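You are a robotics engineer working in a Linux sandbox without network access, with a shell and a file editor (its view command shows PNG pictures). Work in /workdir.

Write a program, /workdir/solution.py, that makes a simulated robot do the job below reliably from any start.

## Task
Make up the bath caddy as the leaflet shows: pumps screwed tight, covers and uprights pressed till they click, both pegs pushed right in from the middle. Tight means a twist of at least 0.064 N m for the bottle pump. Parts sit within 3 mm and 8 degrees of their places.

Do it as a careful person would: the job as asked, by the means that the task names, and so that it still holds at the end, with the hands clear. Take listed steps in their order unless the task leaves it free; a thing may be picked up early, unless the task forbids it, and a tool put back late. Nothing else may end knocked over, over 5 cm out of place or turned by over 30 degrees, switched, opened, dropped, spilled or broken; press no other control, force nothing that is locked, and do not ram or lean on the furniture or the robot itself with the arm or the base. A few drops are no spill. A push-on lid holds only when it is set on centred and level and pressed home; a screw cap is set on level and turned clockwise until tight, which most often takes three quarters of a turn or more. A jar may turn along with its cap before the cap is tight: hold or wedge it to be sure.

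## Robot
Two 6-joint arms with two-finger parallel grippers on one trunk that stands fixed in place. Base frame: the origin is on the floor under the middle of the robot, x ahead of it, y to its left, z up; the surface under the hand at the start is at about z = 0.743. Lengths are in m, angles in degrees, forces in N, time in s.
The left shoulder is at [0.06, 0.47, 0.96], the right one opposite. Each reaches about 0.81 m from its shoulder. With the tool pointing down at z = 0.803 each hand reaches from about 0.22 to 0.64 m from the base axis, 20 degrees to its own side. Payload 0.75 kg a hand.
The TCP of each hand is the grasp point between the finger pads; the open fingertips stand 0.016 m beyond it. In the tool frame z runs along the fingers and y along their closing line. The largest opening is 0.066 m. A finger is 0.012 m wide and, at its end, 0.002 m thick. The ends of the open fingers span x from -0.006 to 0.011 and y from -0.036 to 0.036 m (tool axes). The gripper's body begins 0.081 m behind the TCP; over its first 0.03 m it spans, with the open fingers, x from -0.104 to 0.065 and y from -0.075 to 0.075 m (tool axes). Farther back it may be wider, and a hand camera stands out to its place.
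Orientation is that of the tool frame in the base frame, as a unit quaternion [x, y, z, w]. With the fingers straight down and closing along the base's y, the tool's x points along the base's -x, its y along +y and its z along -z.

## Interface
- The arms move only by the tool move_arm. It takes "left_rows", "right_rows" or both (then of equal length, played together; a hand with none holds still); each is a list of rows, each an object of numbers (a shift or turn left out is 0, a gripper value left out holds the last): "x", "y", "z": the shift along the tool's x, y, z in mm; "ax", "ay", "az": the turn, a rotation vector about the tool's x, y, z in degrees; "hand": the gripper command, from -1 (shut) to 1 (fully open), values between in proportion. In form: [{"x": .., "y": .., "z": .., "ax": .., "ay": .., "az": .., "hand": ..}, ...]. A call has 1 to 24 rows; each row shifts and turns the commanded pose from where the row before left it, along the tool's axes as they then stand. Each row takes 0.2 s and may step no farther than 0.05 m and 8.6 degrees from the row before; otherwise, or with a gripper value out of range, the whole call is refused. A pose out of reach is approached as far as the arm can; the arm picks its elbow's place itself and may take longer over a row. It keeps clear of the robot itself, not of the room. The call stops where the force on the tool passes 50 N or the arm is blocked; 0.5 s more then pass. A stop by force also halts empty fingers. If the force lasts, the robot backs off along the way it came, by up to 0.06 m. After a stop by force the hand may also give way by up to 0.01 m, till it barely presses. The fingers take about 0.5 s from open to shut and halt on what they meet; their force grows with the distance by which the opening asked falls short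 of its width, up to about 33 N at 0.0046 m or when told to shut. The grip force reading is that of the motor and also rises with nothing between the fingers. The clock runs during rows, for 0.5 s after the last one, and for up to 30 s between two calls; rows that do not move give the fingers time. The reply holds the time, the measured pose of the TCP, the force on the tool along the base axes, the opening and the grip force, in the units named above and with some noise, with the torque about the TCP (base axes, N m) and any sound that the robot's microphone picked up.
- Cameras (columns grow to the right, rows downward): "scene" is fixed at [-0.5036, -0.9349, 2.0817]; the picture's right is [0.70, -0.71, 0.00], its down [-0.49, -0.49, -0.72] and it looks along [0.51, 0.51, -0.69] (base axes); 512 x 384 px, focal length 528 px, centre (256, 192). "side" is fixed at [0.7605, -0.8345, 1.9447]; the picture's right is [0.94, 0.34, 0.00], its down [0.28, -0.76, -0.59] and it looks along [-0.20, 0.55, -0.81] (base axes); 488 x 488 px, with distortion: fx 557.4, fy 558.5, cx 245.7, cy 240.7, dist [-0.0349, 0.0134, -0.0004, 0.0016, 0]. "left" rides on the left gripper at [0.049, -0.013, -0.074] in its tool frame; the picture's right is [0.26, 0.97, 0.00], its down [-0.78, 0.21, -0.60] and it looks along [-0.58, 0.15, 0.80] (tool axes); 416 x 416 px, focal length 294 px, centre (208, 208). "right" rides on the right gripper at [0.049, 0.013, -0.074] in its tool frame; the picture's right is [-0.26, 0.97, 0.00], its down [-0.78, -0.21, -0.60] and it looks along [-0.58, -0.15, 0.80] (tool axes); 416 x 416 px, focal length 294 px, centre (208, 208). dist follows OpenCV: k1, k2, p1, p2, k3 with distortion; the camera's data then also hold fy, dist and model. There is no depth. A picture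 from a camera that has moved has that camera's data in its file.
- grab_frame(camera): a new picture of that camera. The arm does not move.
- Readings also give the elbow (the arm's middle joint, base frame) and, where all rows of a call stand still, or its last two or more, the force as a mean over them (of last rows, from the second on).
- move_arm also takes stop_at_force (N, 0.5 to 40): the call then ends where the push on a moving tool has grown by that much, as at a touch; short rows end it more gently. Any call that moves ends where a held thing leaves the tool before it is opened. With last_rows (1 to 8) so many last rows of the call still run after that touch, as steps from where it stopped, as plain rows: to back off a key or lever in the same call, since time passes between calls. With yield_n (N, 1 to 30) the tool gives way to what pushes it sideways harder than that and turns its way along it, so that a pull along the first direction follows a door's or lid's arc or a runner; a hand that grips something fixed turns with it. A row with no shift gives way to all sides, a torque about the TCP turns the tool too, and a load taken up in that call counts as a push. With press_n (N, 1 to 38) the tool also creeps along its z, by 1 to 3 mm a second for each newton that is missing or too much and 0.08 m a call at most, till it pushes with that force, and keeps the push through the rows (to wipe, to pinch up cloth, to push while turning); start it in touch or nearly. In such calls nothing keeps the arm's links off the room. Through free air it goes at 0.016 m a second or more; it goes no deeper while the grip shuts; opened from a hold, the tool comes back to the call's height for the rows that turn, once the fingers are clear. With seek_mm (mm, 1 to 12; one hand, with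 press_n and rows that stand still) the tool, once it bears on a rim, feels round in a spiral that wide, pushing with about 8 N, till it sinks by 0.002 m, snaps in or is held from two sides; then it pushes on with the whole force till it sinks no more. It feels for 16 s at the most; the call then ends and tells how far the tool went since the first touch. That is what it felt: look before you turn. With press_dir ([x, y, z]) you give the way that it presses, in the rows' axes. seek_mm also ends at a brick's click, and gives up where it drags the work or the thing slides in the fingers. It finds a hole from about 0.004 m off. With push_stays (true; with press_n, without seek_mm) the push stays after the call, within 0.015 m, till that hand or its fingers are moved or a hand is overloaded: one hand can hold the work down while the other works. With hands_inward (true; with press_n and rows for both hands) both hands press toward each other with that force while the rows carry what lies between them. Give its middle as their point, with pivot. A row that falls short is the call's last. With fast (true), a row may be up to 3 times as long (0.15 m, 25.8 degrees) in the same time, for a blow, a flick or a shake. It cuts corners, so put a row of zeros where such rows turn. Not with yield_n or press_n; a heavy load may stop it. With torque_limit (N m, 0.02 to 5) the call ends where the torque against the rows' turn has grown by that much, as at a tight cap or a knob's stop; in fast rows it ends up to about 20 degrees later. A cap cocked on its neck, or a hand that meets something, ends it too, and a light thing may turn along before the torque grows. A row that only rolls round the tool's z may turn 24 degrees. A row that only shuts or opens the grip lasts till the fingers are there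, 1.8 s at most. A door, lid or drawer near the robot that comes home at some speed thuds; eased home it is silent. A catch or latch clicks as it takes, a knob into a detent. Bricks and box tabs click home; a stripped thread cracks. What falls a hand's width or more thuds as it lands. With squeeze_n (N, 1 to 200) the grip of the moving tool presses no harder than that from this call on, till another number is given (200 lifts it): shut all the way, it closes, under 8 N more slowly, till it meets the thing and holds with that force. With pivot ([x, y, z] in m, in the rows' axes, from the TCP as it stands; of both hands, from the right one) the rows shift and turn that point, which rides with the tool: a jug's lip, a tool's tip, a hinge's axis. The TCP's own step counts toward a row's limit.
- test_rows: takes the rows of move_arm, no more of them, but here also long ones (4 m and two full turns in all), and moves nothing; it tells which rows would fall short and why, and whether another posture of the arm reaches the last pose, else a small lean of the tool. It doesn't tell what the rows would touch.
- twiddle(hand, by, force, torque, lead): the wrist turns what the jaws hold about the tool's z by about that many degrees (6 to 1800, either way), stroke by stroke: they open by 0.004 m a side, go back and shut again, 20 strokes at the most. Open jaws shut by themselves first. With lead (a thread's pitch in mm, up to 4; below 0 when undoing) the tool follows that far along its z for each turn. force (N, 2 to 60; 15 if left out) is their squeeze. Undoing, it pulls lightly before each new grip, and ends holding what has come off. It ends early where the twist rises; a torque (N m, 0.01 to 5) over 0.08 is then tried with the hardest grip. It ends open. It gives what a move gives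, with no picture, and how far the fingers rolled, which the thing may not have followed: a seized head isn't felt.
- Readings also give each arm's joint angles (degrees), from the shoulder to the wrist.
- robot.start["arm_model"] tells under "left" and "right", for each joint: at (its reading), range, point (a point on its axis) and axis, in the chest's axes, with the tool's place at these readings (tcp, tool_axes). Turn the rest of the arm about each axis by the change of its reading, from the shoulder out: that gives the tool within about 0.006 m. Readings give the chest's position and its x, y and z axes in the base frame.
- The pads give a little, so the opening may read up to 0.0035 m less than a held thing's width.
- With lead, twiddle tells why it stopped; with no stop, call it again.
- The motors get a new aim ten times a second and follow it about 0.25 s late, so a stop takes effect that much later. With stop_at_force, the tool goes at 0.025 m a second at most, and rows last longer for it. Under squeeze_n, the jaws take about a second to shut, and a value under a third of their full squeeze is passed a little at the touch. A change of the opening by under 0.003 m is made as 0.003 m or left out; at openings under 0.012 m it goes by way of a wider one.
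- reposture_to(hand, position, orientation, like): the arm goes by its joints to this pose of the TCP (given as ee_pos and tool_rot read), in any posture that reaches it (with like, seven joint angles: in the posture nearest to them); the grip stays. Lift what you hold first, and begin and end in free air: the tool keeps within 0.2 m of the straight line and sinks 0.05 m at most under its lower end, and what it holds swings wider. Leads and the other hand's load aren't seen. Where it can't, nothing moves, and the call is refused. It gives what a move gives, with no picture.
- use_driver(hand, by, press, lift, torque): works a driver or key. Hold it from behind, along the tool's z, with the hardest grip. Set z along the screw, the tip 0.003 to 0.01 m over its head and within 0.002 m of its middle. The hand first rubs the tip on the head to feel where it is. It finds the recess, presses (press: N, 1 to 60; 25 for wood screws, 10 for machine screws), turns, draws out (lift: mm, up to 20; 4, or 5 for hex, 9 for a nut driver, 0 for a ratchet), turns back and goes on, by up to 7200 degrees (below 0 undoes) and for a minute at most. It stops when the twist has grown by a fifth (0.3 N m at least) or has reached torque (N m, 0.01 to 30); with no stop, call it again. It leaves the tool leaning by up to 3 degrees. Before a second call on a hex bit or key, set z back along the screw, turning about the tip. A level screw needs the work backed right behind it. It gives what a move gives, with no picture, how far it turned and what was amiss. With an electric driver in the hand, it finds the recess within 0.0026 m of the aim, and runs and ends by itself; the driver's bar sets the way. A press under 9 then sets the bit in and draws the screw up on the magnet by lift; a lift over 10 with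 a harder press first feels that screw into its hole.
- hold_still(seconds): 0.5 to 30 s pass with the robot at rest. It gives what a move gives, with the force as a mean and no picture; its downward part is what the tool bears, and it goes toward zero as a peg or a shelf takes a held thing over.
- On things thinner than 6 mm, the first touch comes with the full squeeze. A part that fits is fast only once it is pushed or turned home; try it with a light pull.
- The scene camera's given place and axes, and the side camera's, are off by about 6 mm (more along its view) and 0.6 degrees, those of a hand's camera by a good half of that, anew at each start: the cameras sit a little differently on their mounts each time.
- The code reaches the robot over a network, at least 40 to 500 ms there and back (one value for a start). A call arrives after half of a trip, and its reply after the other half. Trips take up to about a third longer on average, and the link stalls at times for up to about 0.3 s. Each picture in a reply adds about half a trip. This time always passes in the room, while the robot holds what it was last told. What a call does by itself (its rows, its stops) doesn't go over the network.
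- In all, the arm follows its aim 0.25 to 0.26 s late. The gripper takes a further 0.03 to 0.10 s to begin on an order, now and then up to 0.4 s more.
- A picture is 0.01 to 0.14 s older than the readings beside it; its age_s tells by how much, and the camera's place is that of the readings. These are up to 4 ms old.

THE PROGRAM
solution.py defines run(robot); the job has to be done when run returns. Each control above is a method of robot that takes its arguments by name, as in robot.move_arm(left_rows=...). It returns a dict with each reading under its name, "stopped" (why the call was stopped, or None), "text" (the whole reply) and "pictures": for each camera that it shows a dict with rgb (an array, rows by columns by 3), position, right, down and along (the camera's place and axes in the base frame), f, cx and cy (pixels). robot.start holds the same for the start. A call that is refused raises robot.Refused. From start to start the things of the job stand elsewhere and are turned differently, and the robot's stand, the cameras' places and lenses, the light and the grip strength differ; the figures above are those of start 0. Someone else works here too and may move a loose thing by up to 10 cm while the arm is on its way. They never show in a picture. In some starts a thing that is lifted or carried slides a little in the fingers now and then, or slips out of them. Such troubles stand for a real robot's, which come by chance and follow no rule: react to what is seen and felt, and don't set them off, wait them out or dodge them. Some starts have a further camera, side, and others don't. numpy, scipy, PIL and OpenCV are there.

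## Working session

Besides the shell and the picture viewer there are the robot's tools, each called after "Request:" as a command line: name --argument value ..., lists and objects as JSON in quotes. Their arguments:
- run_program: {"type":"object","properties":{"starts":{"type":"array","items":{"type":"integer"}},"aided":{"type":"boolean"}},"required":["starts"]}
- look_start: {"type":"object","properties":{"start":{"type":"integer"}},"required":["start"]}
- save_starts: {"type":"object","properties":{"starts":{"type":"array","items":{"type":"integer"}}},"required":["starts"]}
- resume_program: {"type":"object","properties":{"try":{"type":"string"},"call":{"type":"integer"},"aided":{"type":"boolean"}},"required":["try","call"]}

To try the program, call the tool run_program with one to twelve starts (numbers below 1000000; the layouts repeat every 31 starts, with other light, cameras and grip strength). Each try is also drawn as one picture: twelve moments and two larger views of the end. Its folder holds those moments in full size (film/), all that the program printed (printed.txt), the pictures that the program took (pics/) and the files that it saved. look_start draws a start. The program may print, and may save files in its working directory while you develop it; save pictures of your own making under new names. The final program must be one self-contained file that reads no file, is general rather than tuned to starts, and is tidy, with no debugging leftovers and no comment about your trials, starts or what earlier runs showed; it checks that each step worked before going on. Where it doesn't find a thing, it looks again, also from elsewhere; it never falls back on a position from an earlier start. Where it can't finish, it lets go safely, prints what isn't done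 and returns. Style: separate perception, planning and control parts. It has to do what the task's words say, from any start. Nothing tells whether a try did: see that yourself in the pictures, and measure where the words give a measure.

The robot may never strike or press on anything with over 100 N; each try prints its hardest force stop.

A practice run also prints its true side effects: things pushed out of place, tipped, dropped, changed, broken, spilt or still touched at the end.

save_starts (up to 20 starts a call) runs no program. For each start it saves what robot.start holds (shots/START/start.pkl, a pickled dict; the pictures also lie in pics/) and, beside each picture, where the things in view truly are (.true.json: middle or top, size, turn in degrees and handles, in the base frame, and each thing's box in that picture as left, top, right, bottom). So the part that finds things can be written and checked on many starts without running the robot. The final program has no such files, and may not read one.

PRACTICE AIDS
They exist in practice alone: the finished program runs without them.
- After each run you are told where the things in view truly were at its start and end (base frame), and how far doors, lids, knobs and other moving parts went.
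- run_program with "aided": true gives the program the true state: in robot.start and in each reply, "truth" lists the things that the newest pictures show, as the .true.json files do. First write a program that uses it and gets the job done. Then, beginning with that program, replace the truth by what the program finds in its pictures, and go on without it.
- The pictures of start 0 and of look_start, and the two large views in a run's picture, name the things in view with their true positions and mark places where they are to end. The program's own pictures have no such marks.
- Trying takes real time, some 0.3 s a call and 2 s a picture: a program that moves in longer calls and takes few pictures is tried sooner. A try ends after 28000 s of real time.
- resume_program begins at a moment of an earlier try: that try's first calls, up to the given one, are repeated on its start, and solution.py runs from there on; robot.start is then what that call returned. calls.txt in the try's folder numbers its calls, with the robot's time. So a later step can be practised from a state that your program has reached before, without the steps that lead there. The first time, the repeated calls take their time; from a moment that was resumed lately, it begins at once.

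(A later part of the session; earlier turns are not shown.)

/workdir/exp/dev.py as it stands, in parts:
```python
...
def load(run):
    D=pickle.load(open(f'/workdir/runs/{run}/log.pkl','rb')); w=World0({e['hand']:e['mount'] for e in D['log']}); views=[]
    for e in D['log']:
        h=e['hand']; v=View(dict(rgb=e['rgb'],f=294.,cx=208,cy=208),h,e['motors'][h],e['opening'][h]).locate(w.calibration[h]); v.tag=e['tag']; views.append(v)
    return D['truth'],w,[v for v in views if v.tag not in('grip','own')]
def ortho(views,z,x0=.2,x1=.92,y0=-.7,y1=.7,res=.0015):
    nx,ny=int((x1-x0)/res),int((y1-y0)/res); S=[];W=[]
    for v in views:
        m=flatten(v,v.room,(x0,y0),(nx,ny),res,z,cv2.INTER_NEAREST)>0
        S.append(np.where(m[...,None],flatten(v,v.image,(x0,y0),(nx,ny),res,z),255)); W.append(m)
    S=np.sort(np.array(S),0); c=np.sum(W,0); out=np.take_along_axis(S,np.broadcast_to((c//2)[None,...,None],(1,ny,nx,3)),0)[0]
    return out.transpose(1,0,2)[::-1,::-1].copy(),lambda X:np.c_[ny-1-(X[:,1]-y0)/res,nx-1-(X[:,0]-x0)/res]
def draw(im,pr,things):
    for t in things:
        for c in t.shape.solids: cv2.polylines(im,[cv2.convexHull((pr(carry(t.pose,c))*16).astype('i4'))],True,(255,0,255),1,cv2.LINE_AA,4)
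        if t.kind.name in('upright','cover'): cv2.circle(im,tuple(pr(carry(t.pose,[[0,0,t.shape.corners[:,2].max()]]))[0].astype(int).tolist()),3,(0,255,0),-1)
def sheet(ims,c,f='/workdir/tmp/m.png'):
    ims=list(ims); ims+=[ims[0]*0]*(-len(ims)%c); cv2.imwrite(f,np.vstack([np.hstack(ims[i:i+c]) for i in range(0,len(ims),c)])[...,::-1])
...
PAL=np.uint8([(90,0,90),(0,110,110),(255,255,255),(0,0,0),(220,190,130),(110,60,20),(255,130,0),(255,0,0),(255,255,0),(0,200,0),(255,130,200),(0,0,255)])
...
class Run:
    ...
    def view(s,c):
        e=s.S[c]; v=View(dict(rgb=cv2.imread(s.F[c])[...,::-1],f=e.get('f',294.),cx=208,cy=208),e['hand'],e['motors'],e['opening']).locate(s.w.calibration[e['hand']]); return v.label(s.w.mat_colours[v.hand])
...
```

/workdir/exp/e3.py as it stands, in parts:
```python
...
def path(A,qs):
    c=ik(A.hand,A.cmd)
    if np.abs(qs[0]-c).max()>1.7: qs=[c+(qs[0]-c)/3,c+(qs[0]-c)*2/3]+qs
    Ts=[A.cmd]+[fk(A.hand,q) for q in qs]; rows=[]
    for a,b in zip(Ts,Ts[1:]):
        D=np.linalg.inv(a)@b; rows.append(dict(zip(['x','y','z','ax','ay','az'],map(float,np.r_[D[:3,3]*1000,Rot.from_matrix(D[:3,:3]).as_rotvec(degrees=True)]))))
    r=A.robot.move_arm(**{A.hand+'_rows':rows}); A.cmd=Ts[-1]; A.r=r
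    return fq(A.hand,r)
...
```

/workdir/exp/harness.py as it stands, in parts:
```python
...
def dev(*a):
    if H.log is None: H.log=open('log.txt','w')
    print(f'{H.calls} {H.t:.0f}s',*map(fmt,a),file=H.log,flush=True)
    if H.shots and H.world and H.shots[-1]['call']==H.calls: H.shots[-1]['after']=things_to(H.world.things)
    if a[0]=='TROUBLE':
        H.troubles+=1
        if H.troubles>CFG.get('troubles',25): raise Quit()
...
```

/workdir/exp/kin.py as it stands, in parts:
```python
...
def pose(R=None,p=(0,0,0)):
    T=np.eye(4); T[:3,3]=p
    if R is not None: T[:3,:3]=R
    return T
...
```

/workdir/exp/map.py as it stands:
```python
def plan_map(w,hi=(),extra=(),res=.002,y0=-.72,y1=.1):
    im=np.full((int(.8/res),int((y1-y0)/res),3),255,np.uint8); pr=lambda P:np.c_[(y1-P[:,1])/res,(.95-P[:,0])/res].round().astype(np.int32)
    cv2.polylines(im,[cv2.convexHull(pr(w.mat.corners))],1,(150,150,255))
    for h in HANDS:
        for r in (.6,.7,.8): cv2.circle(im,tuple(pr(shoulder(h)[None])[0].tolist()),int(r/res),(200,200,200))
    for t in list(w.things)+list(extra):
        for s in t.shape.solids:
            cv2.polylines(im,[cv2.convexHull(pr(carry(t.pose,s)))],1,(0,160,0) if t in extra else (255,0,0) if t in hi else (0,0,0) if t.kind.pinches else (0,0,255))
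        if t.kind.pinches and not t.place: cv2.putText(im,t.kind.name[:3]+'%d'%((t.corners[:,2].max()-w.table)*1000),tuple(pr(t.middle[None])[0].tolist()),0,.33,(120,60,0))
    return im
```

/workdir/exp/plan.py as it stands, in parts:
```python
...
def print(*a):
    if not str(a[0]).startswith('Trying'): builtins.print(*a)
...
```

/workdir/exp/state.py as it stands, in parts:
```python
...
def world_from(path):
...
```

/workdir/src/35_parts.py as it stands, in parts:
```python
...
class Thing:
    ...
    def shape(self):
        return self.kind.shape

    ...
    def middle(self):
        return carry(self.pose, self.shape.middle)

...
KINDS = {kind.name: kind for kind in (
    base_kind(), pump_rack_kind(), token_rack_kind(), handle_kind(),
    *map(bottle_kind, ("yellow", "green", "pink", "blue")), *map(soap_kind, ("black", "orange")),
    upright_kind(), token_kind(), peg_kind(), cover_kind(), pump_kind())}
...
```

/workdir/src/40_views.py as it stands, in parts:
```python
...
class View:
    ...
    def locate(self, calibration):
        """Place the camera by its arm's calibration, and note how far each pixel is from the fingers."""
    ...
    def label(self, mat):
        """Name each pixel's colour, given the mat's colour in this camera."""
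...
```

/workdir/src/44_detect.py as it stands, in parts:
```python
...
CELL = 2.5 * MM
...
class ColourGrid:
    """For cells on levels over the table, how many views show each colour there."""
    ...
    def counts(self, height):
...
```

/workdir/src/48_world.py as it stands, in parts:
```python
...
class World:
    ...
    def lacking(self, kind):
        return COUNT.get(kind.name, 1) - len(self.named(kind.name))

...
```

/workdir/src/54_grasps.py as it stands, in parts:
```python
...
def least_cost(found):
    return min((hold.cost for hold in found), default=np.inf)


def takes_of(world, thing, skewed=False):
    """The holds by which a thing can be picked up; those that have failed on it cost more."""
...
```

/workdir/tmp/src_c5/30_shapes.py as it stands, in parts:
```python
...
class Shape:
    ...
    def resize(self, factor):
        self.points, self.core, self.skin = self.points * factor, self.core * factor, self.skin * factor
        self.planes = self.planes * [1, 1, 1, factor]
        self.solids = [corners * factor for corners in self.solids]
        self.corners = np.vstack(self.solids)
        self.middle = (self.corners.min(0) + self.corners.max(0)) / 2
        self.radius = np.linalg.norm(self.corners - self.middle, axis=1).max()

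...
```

```bash
cd /workdir; for r in runs/032_*; do echo "#### $r"; tools/brief $(basename $r) | head -40; done; tools/pecks 032
```

```text
#### runs/032_start17
736 1490s ===== front right pump cpu 105 real 1475
600 1209s MOVE pump left 10 final cost 2.58 4.53 at [611.7 268.5 746.1] tilt 16.3 q [-13 65 41 -17 75 98]
736 1490s TROUBLE search
940 1883s ===== front left cover cpu 128 real 1810
940 1883s MOVE cover left 12 final cost 0.07 2.49 at [396.4 203 752] tilt 0.00 q [-38 33 103 0 44 5]
948 1901s TROUBLE the hand does not get there
1078 2147s ===== right upright cpu 142 real 2046
1035 2061s MOVE upright right 110 final cost 1.34 2.14 at [633.3 -254.1 827.9] tilt 30.1 q [11 56 42 30 77 97]
1078 2147s TROUBLE search
1142 2267s TROUBLE search
1209 2402s TROUBLE search
1274 2524s TROUBLE search
1340 2652s TROUBLE search
1405 2774s TROUBLE search
1471 2898s TROUBLE search
1537 3028s TROUBLE search
1603 3150s ===== right upright cpu 213 real 2682
1603 3150s TROUBLE search
1667 3268s TROUBLE search
1732 3387s TROUBLE search
#### runs/032_start18
134 289s ===== token cpu 52 real 269
117 254s MOVE base left 8 via cost 0.06 0.12 at [433.9 114.4 751.8] tilt 0.00 q [-43 47 73 0 59 -41]
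134 289s TROUBLE search
198 420s TROUBLE search
264 562s TROUBLE search
331 703s TROUBLE search
396 846s TROUBLE search
461 988s TROUBLE search
529 1128s MOVE token left 0 final cost 1.31 1.40 at [370.1 720.3 773] tilt 15.9 q [31 22 117 24 35 11]
535 1147s TROUBLE the fingers have missed the token
551 1177s MOVE token left 1 final cost 1.20 1.29 at [369.6 722 772.8] tilt 14.4 q [32 22 117 21 35 15]
557 1190s TROUBLE the fingers have missed the token
557 1190s ===== token cpu 149 real 878
573 1222s MOVE token left 2 final cost 1.12 1.28 at [370 722.7 773] tilt 18.6 q [29 29 105 22 54 13]
577 1233s TROUBLE things have moved at the token
577 1233s MOVE token left 0 final cost 1.74 1.83 at [353.8 722.9 774.1] tilt 12.3 q [35 20 119 16 33 21]
581 1240s TROUBLE the fingers have missed the token
598 1276s MOVE token left 1 final cost 1.67 1.76 at [354.2 723.2 774.3] tilt 12.2 q [37 19 121 15 31 -156]
601 1283s TROUBLE things have moved at the token
601 1283s MOVE token left 3 final cost 0.49 0.90 at [353.8 720.2 774.3] tilt 11.9 q [36 27 105 10 56 -152]
605 1290s TROUBLE the fingers have missed the token
621 1316s MOVE token left 2 final cost 1.00 1.16 at [348.6 723.1 774.6] tilt 12.0 q [38 29 102 6 60 34]
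624 1322s TROUBLE things have moved at the token
#### runs/032_start19
589 1133s ===== back left cover cpu 86 real 1144
589 1133s MOVE cover left 2 final cost 0.12 0.32 at [370.4 97.6 769.1] tilt 15.0 q [-51 50 64 1 80 5]
635 1228s TROUBLE the back left cover is not fast yet
691 1337s ===== front left cover cpu 99 real 1341
691 1337s MOVE cover left 12 final cost 0.09 2.45 at [293.8 236.6 763] tilt 0.00 q [-44 22 124 -0 35 157]
701 1362s TROUBLE the hand does not get there
863 1672s ===== right upright cpu 118 real 1638
832 1615s MOVE upright right 168 final cost 2.86 4.88 at [643.3 -435 751.1] tilt 45.0 q [-16 60 61 50 68 -113]
863 1672s TROUBLE search
925 1782s TROUBLE search
991 1906s TROUBLE search
1056 2030s TROUBLE search
1123 2153s TROUBLE search
1187 2262s TROUBLE search
1253 2394s TROUBLE search
1318 2512s TROUBLE search
1383 2629s ===== right upright cpu 190 real 2284
1383 2629s TROUBLE search
1447 2739s TROUBLE search
1516 2871s TROUBLE search
#### runs/032_start20
400 820s ===== back right pump cpu 67 real 750
416 856s MOVE pump right 32 final cost 4.13 5.47 at [356.9 177.2 747.4] tilt 47.9 q [72 63 56 -55 27 52]
519 1109s TROUBLE the back right pump does not go in
893 1888s ===== front left cover cpu 123 real 1798
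893 1888s MOVE cover left 6 final cost 1.49 2.24 at [353.9 266.3 752.8] tilt 45.0 q [-9 32 127 -73 48 152]
897 1900s TROUBLE things have moved at the cover
936 1978s ===== front right cover cpu 128 real 1871
936 1978s MOVE cover left 13 via cost 0.11 5.55 at [456.6 250 752.8] tilt 0.00 q [-31 38 94 0 48 88]
940 1990s TROUBLE things have moved at the cover
#### runs/032_start21
183 346s ===== front black soap cpu 62 real 325
161 306s MOVE token right 2 final cost 0.19 0.32 at [614.9 -284.3 771.5] tilt 14.8 q [13 57 49 15 72 96]
184 347s TROUBLE search
248 461s TROUBLE search
315 586s TROUBLE search
379 704s TROUBLE search
446 826s TROUBLE search
512 947s TROUBLE search
578 1064s TROUBLE search
647 1198s TROUBLE search
732 1356s ===== front black soap cpu 141 real 1007
714 1322s MOVE orange soap right 54 final cost 0.54 1.09 at [499 -113.7 763.9] tilt 15.0 q [41 45 76 -8 46 -151]
733 1358s TROUBLE search
800 1483s TROUBLE search
867 1610s TROUBLE search
935 1744s TROUBLE search
1001 1866s TROUBLE search
#### runs/032_start22
199 362s ===== token cpu 64 real 329
199 362s MOVE token right 9 final cost 2.35 5.76 at [740 -571.9 786.8] tilt 34.1 q [-6 61 43 -8 42 -14]
203 375s TROUBLE things have moved at the token
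203 375s MOVE token right 35 final cost 2.71 5.79 at [744.5 -576.3 787.2] tilt 32.6 q [-8 63 38 -2 46 -14]
205 377s TROUBLE things have moved at the token
205 377s MOVE token right 34 final cost 2.19 7.61 at [754.2 -577.7 788.3] tilt 32.9 q [-9 65 36 2 47 164]
208 384s TROUBLE things have moved at the token
208 384s MOVE token right 35 final cost 7.40 10.5 at [753.5 -585.9 787.4] tilt 38.3 q [-5 65 36 -21 45 5]
212 392s TROUBLE things have moved at the token
212 392s MOVE token right 9 final cost 8.94 12.4 at [762.2 -575.3 788.3] tilt 40.9 q [-4 66 38 -21 39 -12]
218 403s TROUBLE the fingers have missed the token
235 432s MOVE token right 1 final cost 0.22 0.27 at [538.7 -238 812.9] tilt 7.20 q [23 45 63 7 74 79]
237 438s TROUBLE things have moved at the token
237 438s MOVE token right 2 final cost 0.38 0.52 at [546.7 -234.8 813] tilt 8.98 q [29 48 58 -9 77 -94]
243 451s TROUBLE the fingers have missed the token
261 481s MOVE token left 139 final cost 4.92 9.72 at [353.7 -24.8 779.6] tilt 30.0 q [-55 38 91 -26 24 -138]
265 491s TROUBLE things have moved at the token
265 491s ===== token cpu 74 real 413
265 491s MOVE token right 143 via cost 4.48 16.7 at [363.7 -19 777.6] tilt 0.00 q [57 51 60 -0 69 -48]
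271 509s TROUBLE the fingers have missed the token
287 531s MOVE token left 54 final cost 6.37 7.84 at [485.3 214 784.1] tilt 17.4 q [-24 37 88 -21 52 -116]
292 545s TROUBLE things have moved at the token
292 545s MOVE token left 55 final cost 3.71 5.51 at [484.1 224.3 784.4] tilt 15.3 q [-34 46 71 11 75 -130]
297 554s    >> stops so far: 1, the hardest at 60 N | stopped in row 7 (left hand): the force on the tool passed its limit at 60 N (the readings are from after the stop)
298 555s    >> stops so far: 1, the hardest at 60 N
298 555s TROUBLE the left arm was stopped (stopped in row 7 (left hand): the force on the tool passed its limit at 60 N (the readings are from after the stop); the comman
299 556s    >> stops so far: 2, the hardest at 62 N | stopped in row 6 (left hand): the force on the tool passed its limit at 62 N (the readings are from after the stop)
300 557s    >> stops so far: 2, the hardest at 62 N
300 557s TROUBLE the left arm was stopped (stopped in row 6 (left hand): the force on the tool passed its limit at 62 N (the readings are from after the stop); the comman
301 559s    >> stops so far: 3, the hardest at 62 N | stopped in row 6 (left hand): the force on the tool passed its limit at 61 N (the readings are from after the stop)
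302 560s    >> stops so far: 3, the hardest at 62 N
302 560s TROUBLE the left arm was stopped (stopped in row 6 (left hand): the force on the tool passed its limit at 61 N (the readings are from after the stop); the comman
032_start17 tok0 bla0 ora0 blu0 pin2 gre0 yel6 pum1 pum0 pum5 pum0 cov0 cov0 cov0 cov0 upr1
032_start18 
032_start19 tok0 bla0 ora0 blu0 pin0 gre0 yel0 pum0 pum0 pum0 pum0 cov0 cov0 cov0 cov0 upr0
032_start20 tok0 bla0 ora0 blu0 pin0 gre0 yel0 pum0 pum7 pum0 pum0 pum1 cov0 cov0 cov0 cov0 upr0 upr0 han0 peg0 peg0
032_start21 tok0 ora0
032_start22 
```

```bash
cd /workdir && export OMP_NUM_THREADS=1 && cat > tmp/b.py <<'E'
exec(open('/workdir/exp/dev.py').read()); exec(open('/workdir/exp/map.py').read())
ims=[]
for f,n in [('032_start17/cp1078','upright'),('032_start19/cp863','upright'),('032_start21/cp183','black soap'),('032_start18/cp134','token'),('032_start22/cp199','token')]:
    w=world_from(f'/workdir/runs/{f}.pkl'); hi=[t for t in w.loose if t.kind.name==n]
    print(f,'lack',[k for k in KINDS if w.lacking(KINDS[k])],[(t.middle.round(3),round(t.score,2),t.pose[2,:3].round(2),t.rest.firm,least_cost(takes_of(w,t))) for t in hi])
    ims.append(plan_map(w,hi,res=.0017,y1=.1,y0=-.62)[40:400])
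ims.append(ims[0]*0)
cv2.imwrite('/workdir/tmp/m.png',np.vstack([np.hstack(ims[:3]),np.hstack(ims[3:])]))
E
python tmp/b.py; for r in 17 18 19 20 21 22; do grep -m1 -A1 "===== survey" runs/032_start$r/log.txt | tail -1; done
```

```text
032_start17/cp1078 lack [] [(array([ 0.69, -0.14,  0.74]), np.float64(0.86), array([-1., -0.,  0.]), True, inf)]
032_start19/cp863 lack [] [(array([ 0.74, -0.36,  0.76]), np.float64(0.77), array([0., 1., 0.]), True, inf)]
032_start21/cp183 lack [] [(array([ 0.94, -0.35,  0.79]), np.float64(0.52), array([-0., -0.,  1.]), True, inf)]
032_start18/cp134 lack ['token rack'] [(array([0.52, 0.42, 0.77]), np.float64(0.69), array([0.01, 0.13, 0.99]), False, inf)]
032_start22/cp199 lack [] [(array([ 0.74, -0.57,  0.79]), np.float64(0.61), array([-0.47, -0.26,  0.84]), False, np.float64(2.258402240613166))]
116 205s bas96 lea0 pum91 tok95 han87 yel79 gre67 pin81 blu52 bla79 ora85 upr87 upr80 tok79 peg80 peg76 cov93 cov91 cov85 cov80 pum86 pum86 pum85 k 1.04 lack ['pump']
112 209s bas93 lea0 pum90 han94 yel78 gre60 pin78 blu59 bla73 ora76 upr38 tok69 peg78 peg75 cov89 cov83 cov84 cov59 pum85 pum83 pum81 pum77 k 1.08 lack ['token rack', 'upright']
112 182s bas86 lea0 pum91 tok94 han85 yel79 gre67 pin79 blu65 bla56 ora83 upr85 upr77 tok79 peg79 peg79 cov82 cov72 cov61 cov52 pum83 pum80 pum82 pum79 k 1.04 lack []
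112 194s bas97 lea0 pum94 tok90 han83 yel72 gre67 pin82 blu63 bla78 ora87 upr91 upr88 tok78 peg82 peg79 cov96 cov94 cov94 cov86 pum83 pum84 pum84 pum81 k 0.96 lack []
112 178s bas97 lea0 pum92 tok96 han89 yel78 gre65 pin79 blu63 bla46 ora83 upr81 upr82 tok61 peg70 peg71 cov92 cov90 cov91 cov86 pum87 pum82 pum83 pum81 k 0.93 lack []
112 184s bas96 lea0 pum94 tok40 han91 yel77 gre66 pin75 blu53 bla72 ora90 upr40 upr39 tok73 peg81 peg78 cov94 cov91 cov87 cov83 pum83 pum76 pum70 pum38 k 0.96 lack []
```

View /workdir/tmp/m.png

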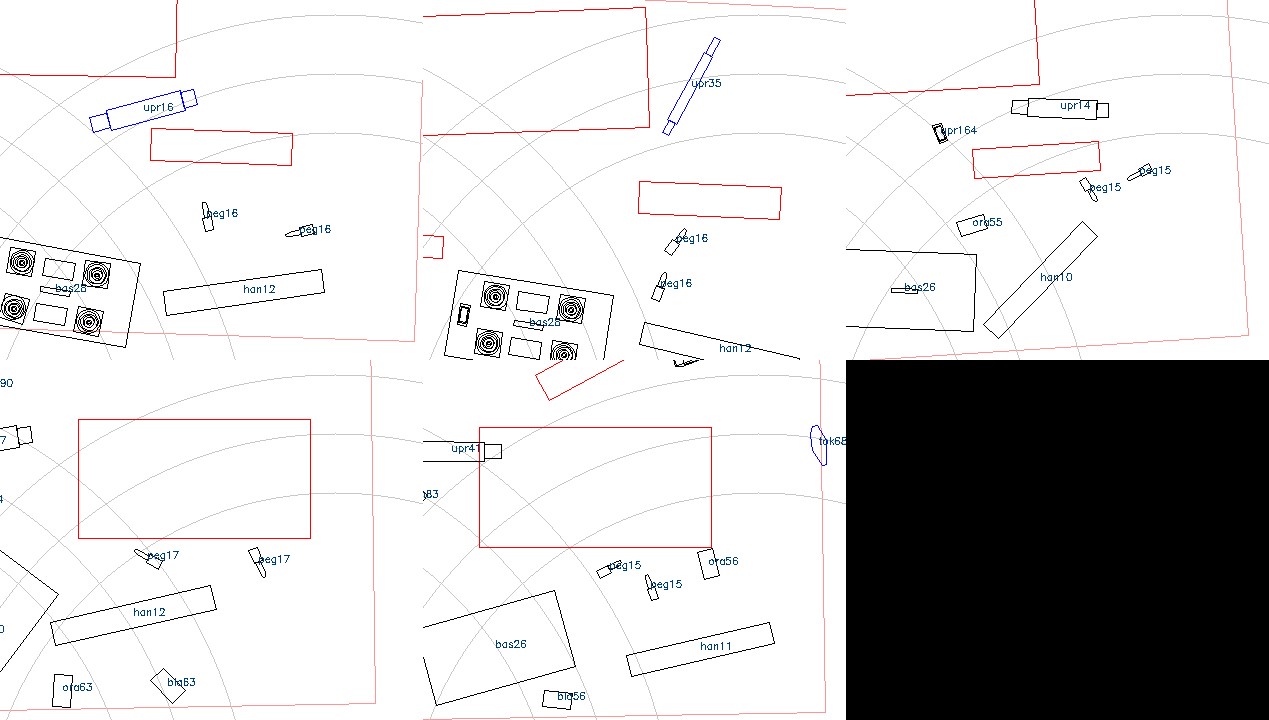

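```bash
cd /workdir && export OMP_NUM_THREADS=1 && cat exp/dev.py && cat src/40_views.py
```

```text
import sys,pickle,glob,time,os
for f in sorted(glob.glob('/workdir/src/*.py')): exec(compile(open(f).read(),f,'exec'))
np.set_printoptions(precision=2,suppress=True,linewidth=220)
def World0(mounts):
    w=World(pickle.load(open('/workdir/shots/0/start.pkl','rb'))); w.calibration={h:Calibration(h,mounts[h]) for h in HANDS}; return w
def load(run):
    D=pickle.load(open(f'/workdir/runs/{run}/log.pkl','rb')); w=World0({e['hand']:e['mount'] for e in D['log']}); views=[]
    for e in D['log']:
        h=e['hand']; v=View(dict(rgb=e['rgb'],f=294.,cx=208,cy=208),h,e['motors'][h],e['opening'][h]).locate(w.calibration[h]); v.tag=e['tag']; views.append(v)
    return D['truth'],w,[v for v in views if v.tag not in('grip','own')]
def ortho(views,z,x0=.2,x1=.92,y0=-.7,y1=.7,res=.0015):
    nx,ny=int((x1-x0)/res),int((y1-y0)/res); S=[];W=[]
    for v in views:
        m=flatten(v,v.room,(x0,y0),(nx,ny),res,z,cv2.INTER_NEAREST)>0
        S.append(np.where(m[...,None],flatten(v,v.image,(x0,y0),(nx,ny),res,z),255)); W.append(m)
    S=np.sort(np.array(S),0); c=np.sum(W,0); out=np.take_along_axis(S,np.broadcast_to((c//2)[None,...,None],(1,ny,nx,3)),0)[0]
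    return out.transpose(1,0,2)[::-1,::-1].copy(),lambda X:np.c_[ny-1-(X[:,1]-y0)/res,nx-1-(X[:,0]-x0)/res]
def draw(im,pr,things):
    for t in things:
        for c in t.shape.solids: cv2.polylines(im,[cv2.convexHull((pr(carry(t.pose,c))*16).astype('i4'))],True,(255,0,255),1,cv2.LINE_AA,4)
        if t.kind.name in('upright','cover'): cv2.circle(im,tuple(pr(carry(t.pose,[[0,0,t.shape.corners[:,2].max()]]))[0].astype(int).tolist()),3,(0,255,0),-1)
def sheet(ims,c,f='/workdir/tmp/m.png'):
    ims=list(ims); ims+=[ims[0]*0]*(-len(ims)%c); cv2.imwrite(f,np.vstack([np.hstack(ims[i:i+c]) for i in range(0,len(ims),c)])[...,::-1])
def virt(v,p,half,size,up=UP):
    e=v.eye; z=unit(p-e); x=unit(np.cross(z,up)); Rv=np.array([x,np.cross(z,x),z]); f=size/2/half*np.linalg.norm(p-e)
    Kv=np.array([[f,0,size/2],[0,f,size/2],[0,0,1]]); K=np.array([[294,0,207.5],[0,294,207.5],[0,0,1]])
    im=cv2.warpPerspective(v.image,K@v.to_camera[:3,:3]@Rv.T@np.linalg.inv(Kv),(size,size),flags=cv2.INTER_CUBIC|cv2.WARP_INVERSE_MAP)
    def pr(X): Y=(X-e)@Rv.T@Kv.T; return Y[...,:2]/Y[...,2:]
    return im,pr
def compare(w,truth):
    pairs=[(t,min((a for a in w.things if all(p in t['name'] for p in a.kind.name.split()) and ('cover' in t['name'])==(a.kind.name=='cover')),key=lambda a:np.linalg.norm(a.middle-t['centre']),default=None)) for t in truth]
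    ok=[(np.array(t['centre']),a.middle) for t,a in pairs if a and np.linalg.norm(a.middle-t['centre'])<.02]; A,B=map(np.array,zip(*ok))
    R=Rotation.align_vectors(A-A.mean(0),B-B.mean(0))[0]; s=''; E=[]
    for t,a in pairs:
        e=np.linalg.norm(R.apply(a.middle-B.mean(0))+A.mean(0)-t['centre'])*1000 if a else 999; E.append(e)
        dt=abs(angle_between(a.pose[:3,2],UP)-t['tilt']) if a else 0
        if e>2.5 or dt>4: s+=f" !{t['name']} {e:.0f}mm {dt:.0f}deg"
    return f'off {(B-A).mean(0)*1000} med {np.median(E):.1f}'+s
PAL=np.uint8([(90,0,90),(0,110,110),(255,255,255),(0,0,0),(220,190,130),(110,60,20),(255,130,0),(255,0,0),(255,255,0),(0,200,0),(255,130,200),(0,0,255)])
exec(open('/workdir/exp/state.py').read())
MD=np.r_[[1000]*3,[57.3]*3]
class Run:
    def __init__(s,run):
        s.d=f'/workdir/runs/{run}'; s.w=world_from(s.d+'/world.pkl'); s.S={e['call']:e for e in pickle.load(open(s.d+'/shots.pkl','rb'))}
        fs=sorted((f for f in glob.glob(s.d+'/pics/*.png')),key=lambda f:int(os.path.basename(f).split('_')[0])); s.F=dict(zip(list(s.S)[::-1],fs[::-1]))
    def view(s,c):
        e=s.S[c]; v=View(dict(rgb=cv2.imread(s.F[c])[...,::-1],f=e.get('f',294.),cx=208,cy=208),e['hand'],e['motors'],e['opening']).locate(s.w.calibration[e['hand']]); return v.label(s.w.mat_colours[v.hand])
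    def at(s,c,when='before'):
        e=s.S[c]; w=s.w; w.things=things_from(e.get(when,e['before'])); w.base=w.named('base')[0]; s.load=None if e['load'] is None else w.things[e['load']]; return s.view(c)
def overlay(v,things,z=2):
    im=cv2.resize(v.image,None,fx=z,fy=z,interpolation=cv2.INTER_CUBIC)
    for e in find_edges([v],things,things,2):
        for p,h in zip(v.project(carry(e.thing.pose,e.thing.shape.points[e.index])),e.hits()): cv2.circle(im,tuple((((p+.5)*z-.5)*16).astype(int).tolist()),14,(0,255,0) if h>.5 else (255,0,255),-1,cv2.LINE_AA,4)
    return im
# ======================================================================================================
# Perception: pictures, and fitting models to their edges
# ======================================================================================================

# Tints against the mat: log red over green, log blue over green, and log brightness.
TINTS = {
    "mat": [(0, 0, 0), (0, 0, -0.5), (-0.05, 0.02, -1.0)],
    "white": [(0.17, -0.12, 0.7), (0.13, -0.08, 0.3)],
    "black": [(0.14, -0.08, -0.35), (0.14, -0.08, -0.9)],
    "wood": [(0.3, -0.4, 0.7), (0.36, -0.62, 0.4), (0.36, -0.55, 0.0)],
    "brown": [(0.39, -0.25, -0.1), (0.35, -0.3, -0.7)],
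    "orange": [(0.6, -0.85, 0.2), (0.58, -0.5, 0.2), (0.65, -1.15, 0.0)],
    "red": [(0.85, -0.25, -0.1), (0.95, -0.5, -0.3)],
    "yellow": [(0.35, -1.15, 0.1), (0.4, -1.8, -0.2)],
    "green": [(-0.25, -0.65, -0.3)],
    "pink": [(0.66, 0.06, 0.2)],
    "blue": [(-0.08, 0.42, -0.45), (-0.4, 0.42, -0.7), (-0.2, 0.2, -0.2)],
}
LABELS = ["unseen", *TINTS]
TINT_WEIGHT = np.float32([1.0, 0.8, 0.25])


def log_colour(rgb):
    return np.log(rgb.astype(np.float32) + 12) @ np.float32([[1, -1, 0], [0, -1, 1], [1 / 3] * 3]).T


def sample(image, pixels, method=cv2.INTER_LINEAR):
    """The image's values at an array of (column, row) places."""
    flat = pixels.reshape(len(pixels), -1, 2).astype(np.float32)
    return cv2.remap(image, flat, None, method).reshape(pixels.shape[:-1] + image.shape[2:])


class View:
    """One picture of a hand's camera, with the camera's place."""

    def __init__(self, picture, hand, motors, opening):
        self.image = cv2.GaussianBlur(np.asarray(picture["rgb"], np.uint8), (0, 0), 0.6)
        self.focal, self.centre = picture["f"], np.array([picture["cx"], picture["cy"]]) - 0.5
        self.hand, self.motors, self.opening = hand, motors, opening
        self.labels = None

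    def locate(self, calibration):
        """Place the camera by its arm's calibration, and note how far each pixel is from the fingers."""
        free = np.zeros(self.image.shape[:2], np.uint8)
        free[1:-1, 1:-1] = 1
        self.place(calibration.mount)
        for corners in finger_solids(self.opening):
            cv2.fillConvexPoly(free, cv2.convexHull(self.project(corners * MM).round().astype(np.int32)), 0)
        self.room = np.clip(cv2.distanceTransform(free, cv2.DIST_L2, 3) - 3, 0, 255).astype(np.uint8)
        return self.place(calibration.tool(self.motors) @ calibration.mount)

    def place(self, camera):
        self.camera, self.to_camera, self.eye = camera, inverse(camera), camera[:3, 3]
        return self

    def project(self, points):
        local = carry(self.to_camera, points)
        return local[..., :2] / np.maximum(local[..., 2:], 0.004) * self.focal + self.centre

    def room_at(self, points):
        return sample(self.room, self.project(points), cv2.INTER_NEAREST)

    def label(self, mat):
        """Name each pixel's colour, given the mat's colour in this camera."""
        tint = log_colour(self.image) - np.float32(mat)
        on_mat = (np.abs(tint[..., :2]).max(-1) < 0.04) & (self.room > 0)
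        if on_mat.mean() > 0.05:
            tint[..., 2] -= np.clip(np.percentile(tint[on_mat, 2], 60), -0.35, 0.35)
        centres = np.float32([tint for tints in TINTS.values() for tint in tints]) * TINT_WEIGHT
        owners = np.uint8([LABELS.index(name) for name, tints in TINTS.items() for _ in tints])
        nearness = (tint * TINT_WEIGHT).reshape(-1, 3) @ centres.T - 0.5 * np.sum(centres ** 2, 1)
        self.labels = owners[nearness.argmax(1)].reshape(self.room.shape) * (self.room > 0)
        return self


def mat_colour(views, table):
    """The colour of the bluish mat in one camera's pictures of the table."""
    ground = np.array([(x, y, table) for x in np.arange(0.35, 0.75, 0.02) for y in np.arange(-0.5, 0.5, 0.02)])
    colours = np.vstack([log_colour(sample(view.image, view.project(ground)))[view.room_at(ground) > 0]
                         for view in views])
    blueness = colours[:, 1] - colours[:, 0]
    return np.median(colours[np.abs(blueness - np.percentile(blueness, 70)) < 0.08], 0)


def unhidden(points, eye, things):
    """Which of the points can be seen from the eye past the things."""
    seen = np.ones(len(points), bool)
    if not len(points):
        return seen
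    points = points + unit(eye - points) * 3.5 * MM
    middle = points.mean(0)
    spread = np.linalg.norm(points - middle, axis=1).max()
    for thing in things:
        offset, sight = thing.middle - middle, unit(eye - middle)
        if np.linalg.norm(offset - sight * max(offset @ sight, 0)) < spread + thing.shape.radius:
            to_thing = inverse(thing.pose)
            seen[seen] = ~thing.shape.hides(carry(to_thing, points[seen]), carry(to_thing, eye))
    return seen


class Edges:
    """The edges that a view shows within some pixels of where a thing's model puts them."""

    def __init__(self, view, thing, others, reach):
        self.view, self.thing = view, thing
        index, outline = thing.shape.edges_facing(carry(inverse(thing.pose), view.eye))
        points = carry(thing.pose, thing.shape.points[index])
        seen = view.room_at(points) > min(reach, 3)
        seen[seen] = unhidden(points[seen], view.eye, [thing] + [other for other in others if other is not thing])
        self.index, self.outline = index[seen], outline[seen]
        self.count = len(self.index)
        if self.count:
            self._search(points[seen], reach)

    def _search(self, points, reach):
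        pixels = self.view.project(points)
        tangents = self.thing.shape.tangents[self.index] @ self.thing.pose[:3, :3].T
        along = unit(self.view.project(points + tangents * MM) - pixels)
        self.across = along[:, ::-1] * [1, -1]
        steps = np.arange(-reach - 1, reach + 1.01, 0.5)
        line = pixels[:, None] + self.across[:, None] * steps[:, None]
        before, on, after = (sample(self.view.image, line + along[:, None] * k).astype(np.float32) for k in (-1, 0, 1))
        profile = (before + on + after) / 3
        slope = np.linalg.norm(profile[:, 2:] - profile[:, :-2], axis=2)
        skew = np.linalg.norm(after - before, axis=2)[:, 2:-2] / 2
        left, centre, right = slope[:, :-2], slope[:, 1:-1], slope[:, 2:]
        peaks = centre * ((centre >= left) & (centre >= right) & (centre > 1.5 * skew))
        best = np.arange(self.count), (peaks / (1 + (steps[2:-2] / reach) ** 2)).argmax(1)
        fine = 0.25 * (left - right)[best] / np.minimum((left - 2 * centre + right)[best], -1e-6)
        self.pixels = pixels + self.across * (steps[2:-2][best[1]] + np.clip(fine, -0.3, 0.3))[:, None]
        self.weight = np.clip((peaks[best] - 3) / 7, 0, 1)

    def linearised(self):
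        """The model's points, the gradients of their pixel positions across the edges, and the misses."""
        view = self.view
        points = carry(self.thing.pose, self.thing.shape.points[self.index])
        local = carry(view.to_camera, points)
        pixels = local[:, :2] / local[:, 2:] * view.focal
        pulls = np.c_[self.across * view.focal, -np.sum(self.across * pixels, 1)] / local[:, 2:]
        return points, pulls @ view.camera[:3, :3].T, np.sum((self.pixels - view.centre - pixels) * self.across, 1)

    def hits(self):
        """For each point, how surely the picture has an edge within a pixel or half a millimetre of it."""
        _, pulls, miss = self.linearised()
        return self.weight * (np.abs(miss) < np.maximum(1.0, 0.6 * MM * np.linalg.norm(pulls, axis=1)))


def find_edges(views, things, others, reach):
    found = (Edges(view, thing, others, reach) for view in views for thing in things)
    return [edges for edges in found if edges.count > 3]


def edge_support(found):
    """The share of the modelled edges that the pictures bear out; outlines count most."""
    if not found:
        return 0.0
    importance = np.concatenate([np.where(edges.outline, 1.0, 0.4) for edges in found])
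    return float(np.concatenate([edges.hits() for edges in found]) @ importance / (importance.sum() + 5))


def robust_step(system, miss, weight, tolerance, spread, so_far):
    """One Gauss-Newton step that discounts outliers; spread is the prior's, so_far the way already gone."""
    step = np.zeros(system.shape[1])
    for slack in (3, 1.5, 1, 1):
        trust = weight / (1 + ((miss - system @ step) / (tolerance * slack)) ** 2)
        normal = system.T @ (system * trust[:, None]) + np.diag(spread ** -2.0)
        step = np.linalg.solve(normal, system.T @ (trust * miss) - so_far / spread ** 2)
    return step


def leeway(across=10.0, up=0.001, tilt=0.001, spin=15.0):
    """Prior spread of a pose: millimetres across and up, degrees of tilt and of spin."""
    return np.r_[np.array([across, across, up]) * MM, np.radians([tilt, tilt, spin])]


def move_together(things, motion):
    """Move things as one body; a round thing alone is not spun about its axis, since no picture shows that."""
    for thing in things:
        pose = screw(unscrew(motion @ thing.pose))
        if len(things) == 1 and not thing.kind.period:
            pose[:3, :3] = (swing(thing.pose[:3, 2], pose[:3, 2]) @ thing.pose)[:3, :3]
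        thing.pose = pose


def fit_things(things, views, others, spread, reaches=(5, 3, 2), frame=None):
    """Move the things, as one body, onto the edges in the views; returns the edges' support.

    The spread holds along and about the axes of the frame, by default an upright one in the first thing's middle.
    """
    frame = shift(*things[0].middle) if frame is None else frame
    so_far, found = np.zeros(6), []
    for reach in reaches:
        found = find_edges(views, things, [*things, *others], reach)
        if not found:
            break
        points, pulls, miss = map(np.concatenate, zip(*(edges.linearised() for edges in found)))
        blur = np.hypot(0.9, 0.4 * MM * np.linalg.norm(pulls, axis=1))
        points, pulls = carry(inverse(frame), points), pulls @ frame[:3, :3] / blur[:, None]
        weight = np.concatenate([edges.weight for edges in found])
        step = robust_step(np.c_[pulls, np.cross(points, pulls)], miss / blur, weight, reach / 4, spread, so_far)
        so_far += step
        move_together(things, frame @ screw(step) @ inverse(frame))
    return edge_support(found)


def best_fit(things, views, others, spread, frame, jolts, handicap, enough=1.0):
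    """Fit things from one jolted start after another until the support is enough, and keep the best fit."""
    start, best = things[0].pose, (-1.0, 0.0, None)
    for jolt in jolts:
        move_together(things, frame @ screw(jolt) @ inverse(frame) @ start @ inverse(things[0].pose))
        support = fit_things(things, views, others, spread, (9, 5, 3, 2), frame)
        best = max(best, (support - handicap * jolt.any(), support, things[0].pose), key=lambda trial: trial[0])
        if best[1] >= enough:
            break
    move_together(things, best[2] @ inverse(things[0].pose))
    return best[1]


def track(things, views, others, spread, scatter, enough, frame=None):
    """Fit things where they are thought to be and, while the support is not enough, from places scattered round."""
    frame = shift(*things[0].middle) if frame is None else frame
    jolts = np.random.default_rng(0).normal(size=(24, 6)) * scatter * np.linspace(0, 1, 24)[:, None] ** 0.3
    return best_fit(things, views, others, spread, frame, jolts, 0.08, enough)


def fit_lengthwise(thing, views, others, spread):
    """Fit a thing; if it is long and lies level, also from places along its length, since its sides match anywhere."""
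    extent = np.ptp(thing.shape.corners, axis=0)
    along = thing.pose[:3, extent.argmax()]
    slender = extent.max() > 3 * np.median(extent) and abs(along[2]) < 0.4
    jolts = np.outer((0, 8, -8, 16, -16, 24, -24, 34, -34) if slender else 0, np.r_[along[:2] * MM, np.zeros(4)])
    return best_fit([thing], views, others, spread, shift(*thing.middle), jolts, 0.015)


def best_views(thing, views, count):
    """The views that show most of a thing, from close by and from different sides."""
    points = carry(thing.pose, thing.shape.points[::max(1, len(thing.shape.points) // 30)])
    sights = np.array([view.eye for view in views]) - thing.middle
    merit = np.array([np.mean(view.room_at(points) > 1) for view in views]) / np.linalg.norm(sights, axis=1)
    chosen = []
    while len(chosen) < count and merit.max() > 0:
        chosen.append(merit.argmax())
        merit *= np.clip(angle_between(sights, sights[chosen[-1]]) / 25, 0.3, 1)
        merit[chosen[-1]] = 0
    return [views[i] for i in chosen]
```

```bash
cd /workdir && export OMP_NUM_THREADS=1 && ls runs/011_start3 | head -20 && cat >> exp/dev.py <<'E'
def survey_of(run):
    d=f'/workdir/runs/{run}'
    if os.path.exists(d+'/shots.pkl'):
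        R=Run(run); return R.w,[R.view(c) for g in R.w.extra['views'] for c in g]
    _,_,views=load(run); w=world_from(d+'/world.pkl')
    return w,[v.locate(w.calibration[v.hand]).label(w.mat_colours[v.hand]) for v in views]
SURVEYS=[os.path.basename(d) for p in ('011','028','032') for d in sorted(glob.glob(f'/workdir/runs/{p}_start*'),key=lambda s:int(s.split('start')[1]))]
E
cat > tmp/b.py <<'E'
exec(open('/workdir/exp/dev.py').read())
ims=[]
for r in ['032_start18','032_start22','032_start21']:
    w,views=survey_of(r); g=ColourGrid(views,w.table,[w.base])
    im,pr=ortho(views,w.table+.009,x0=.5,y0=-.55,y1=.45,res=.0014); draw(im,pr,w.things)
    lab=PAL[g.counts(.009).argmax(0)].transpose(1,0,2)[int((.5-.18)/CELL):,int(.17/CELL):int(1.17/CELL)][::-1,::-1]
    ims+=[im,cv2.resize(lab,im.shape[1::-1],interpolation=0)]
sheet(ims,2)
E
python tmp/b.py
```

```text
cal.pkl
calls.txt
film
film.png
log.pkl
pics
printed.txt
solution.py
world.pkl
```

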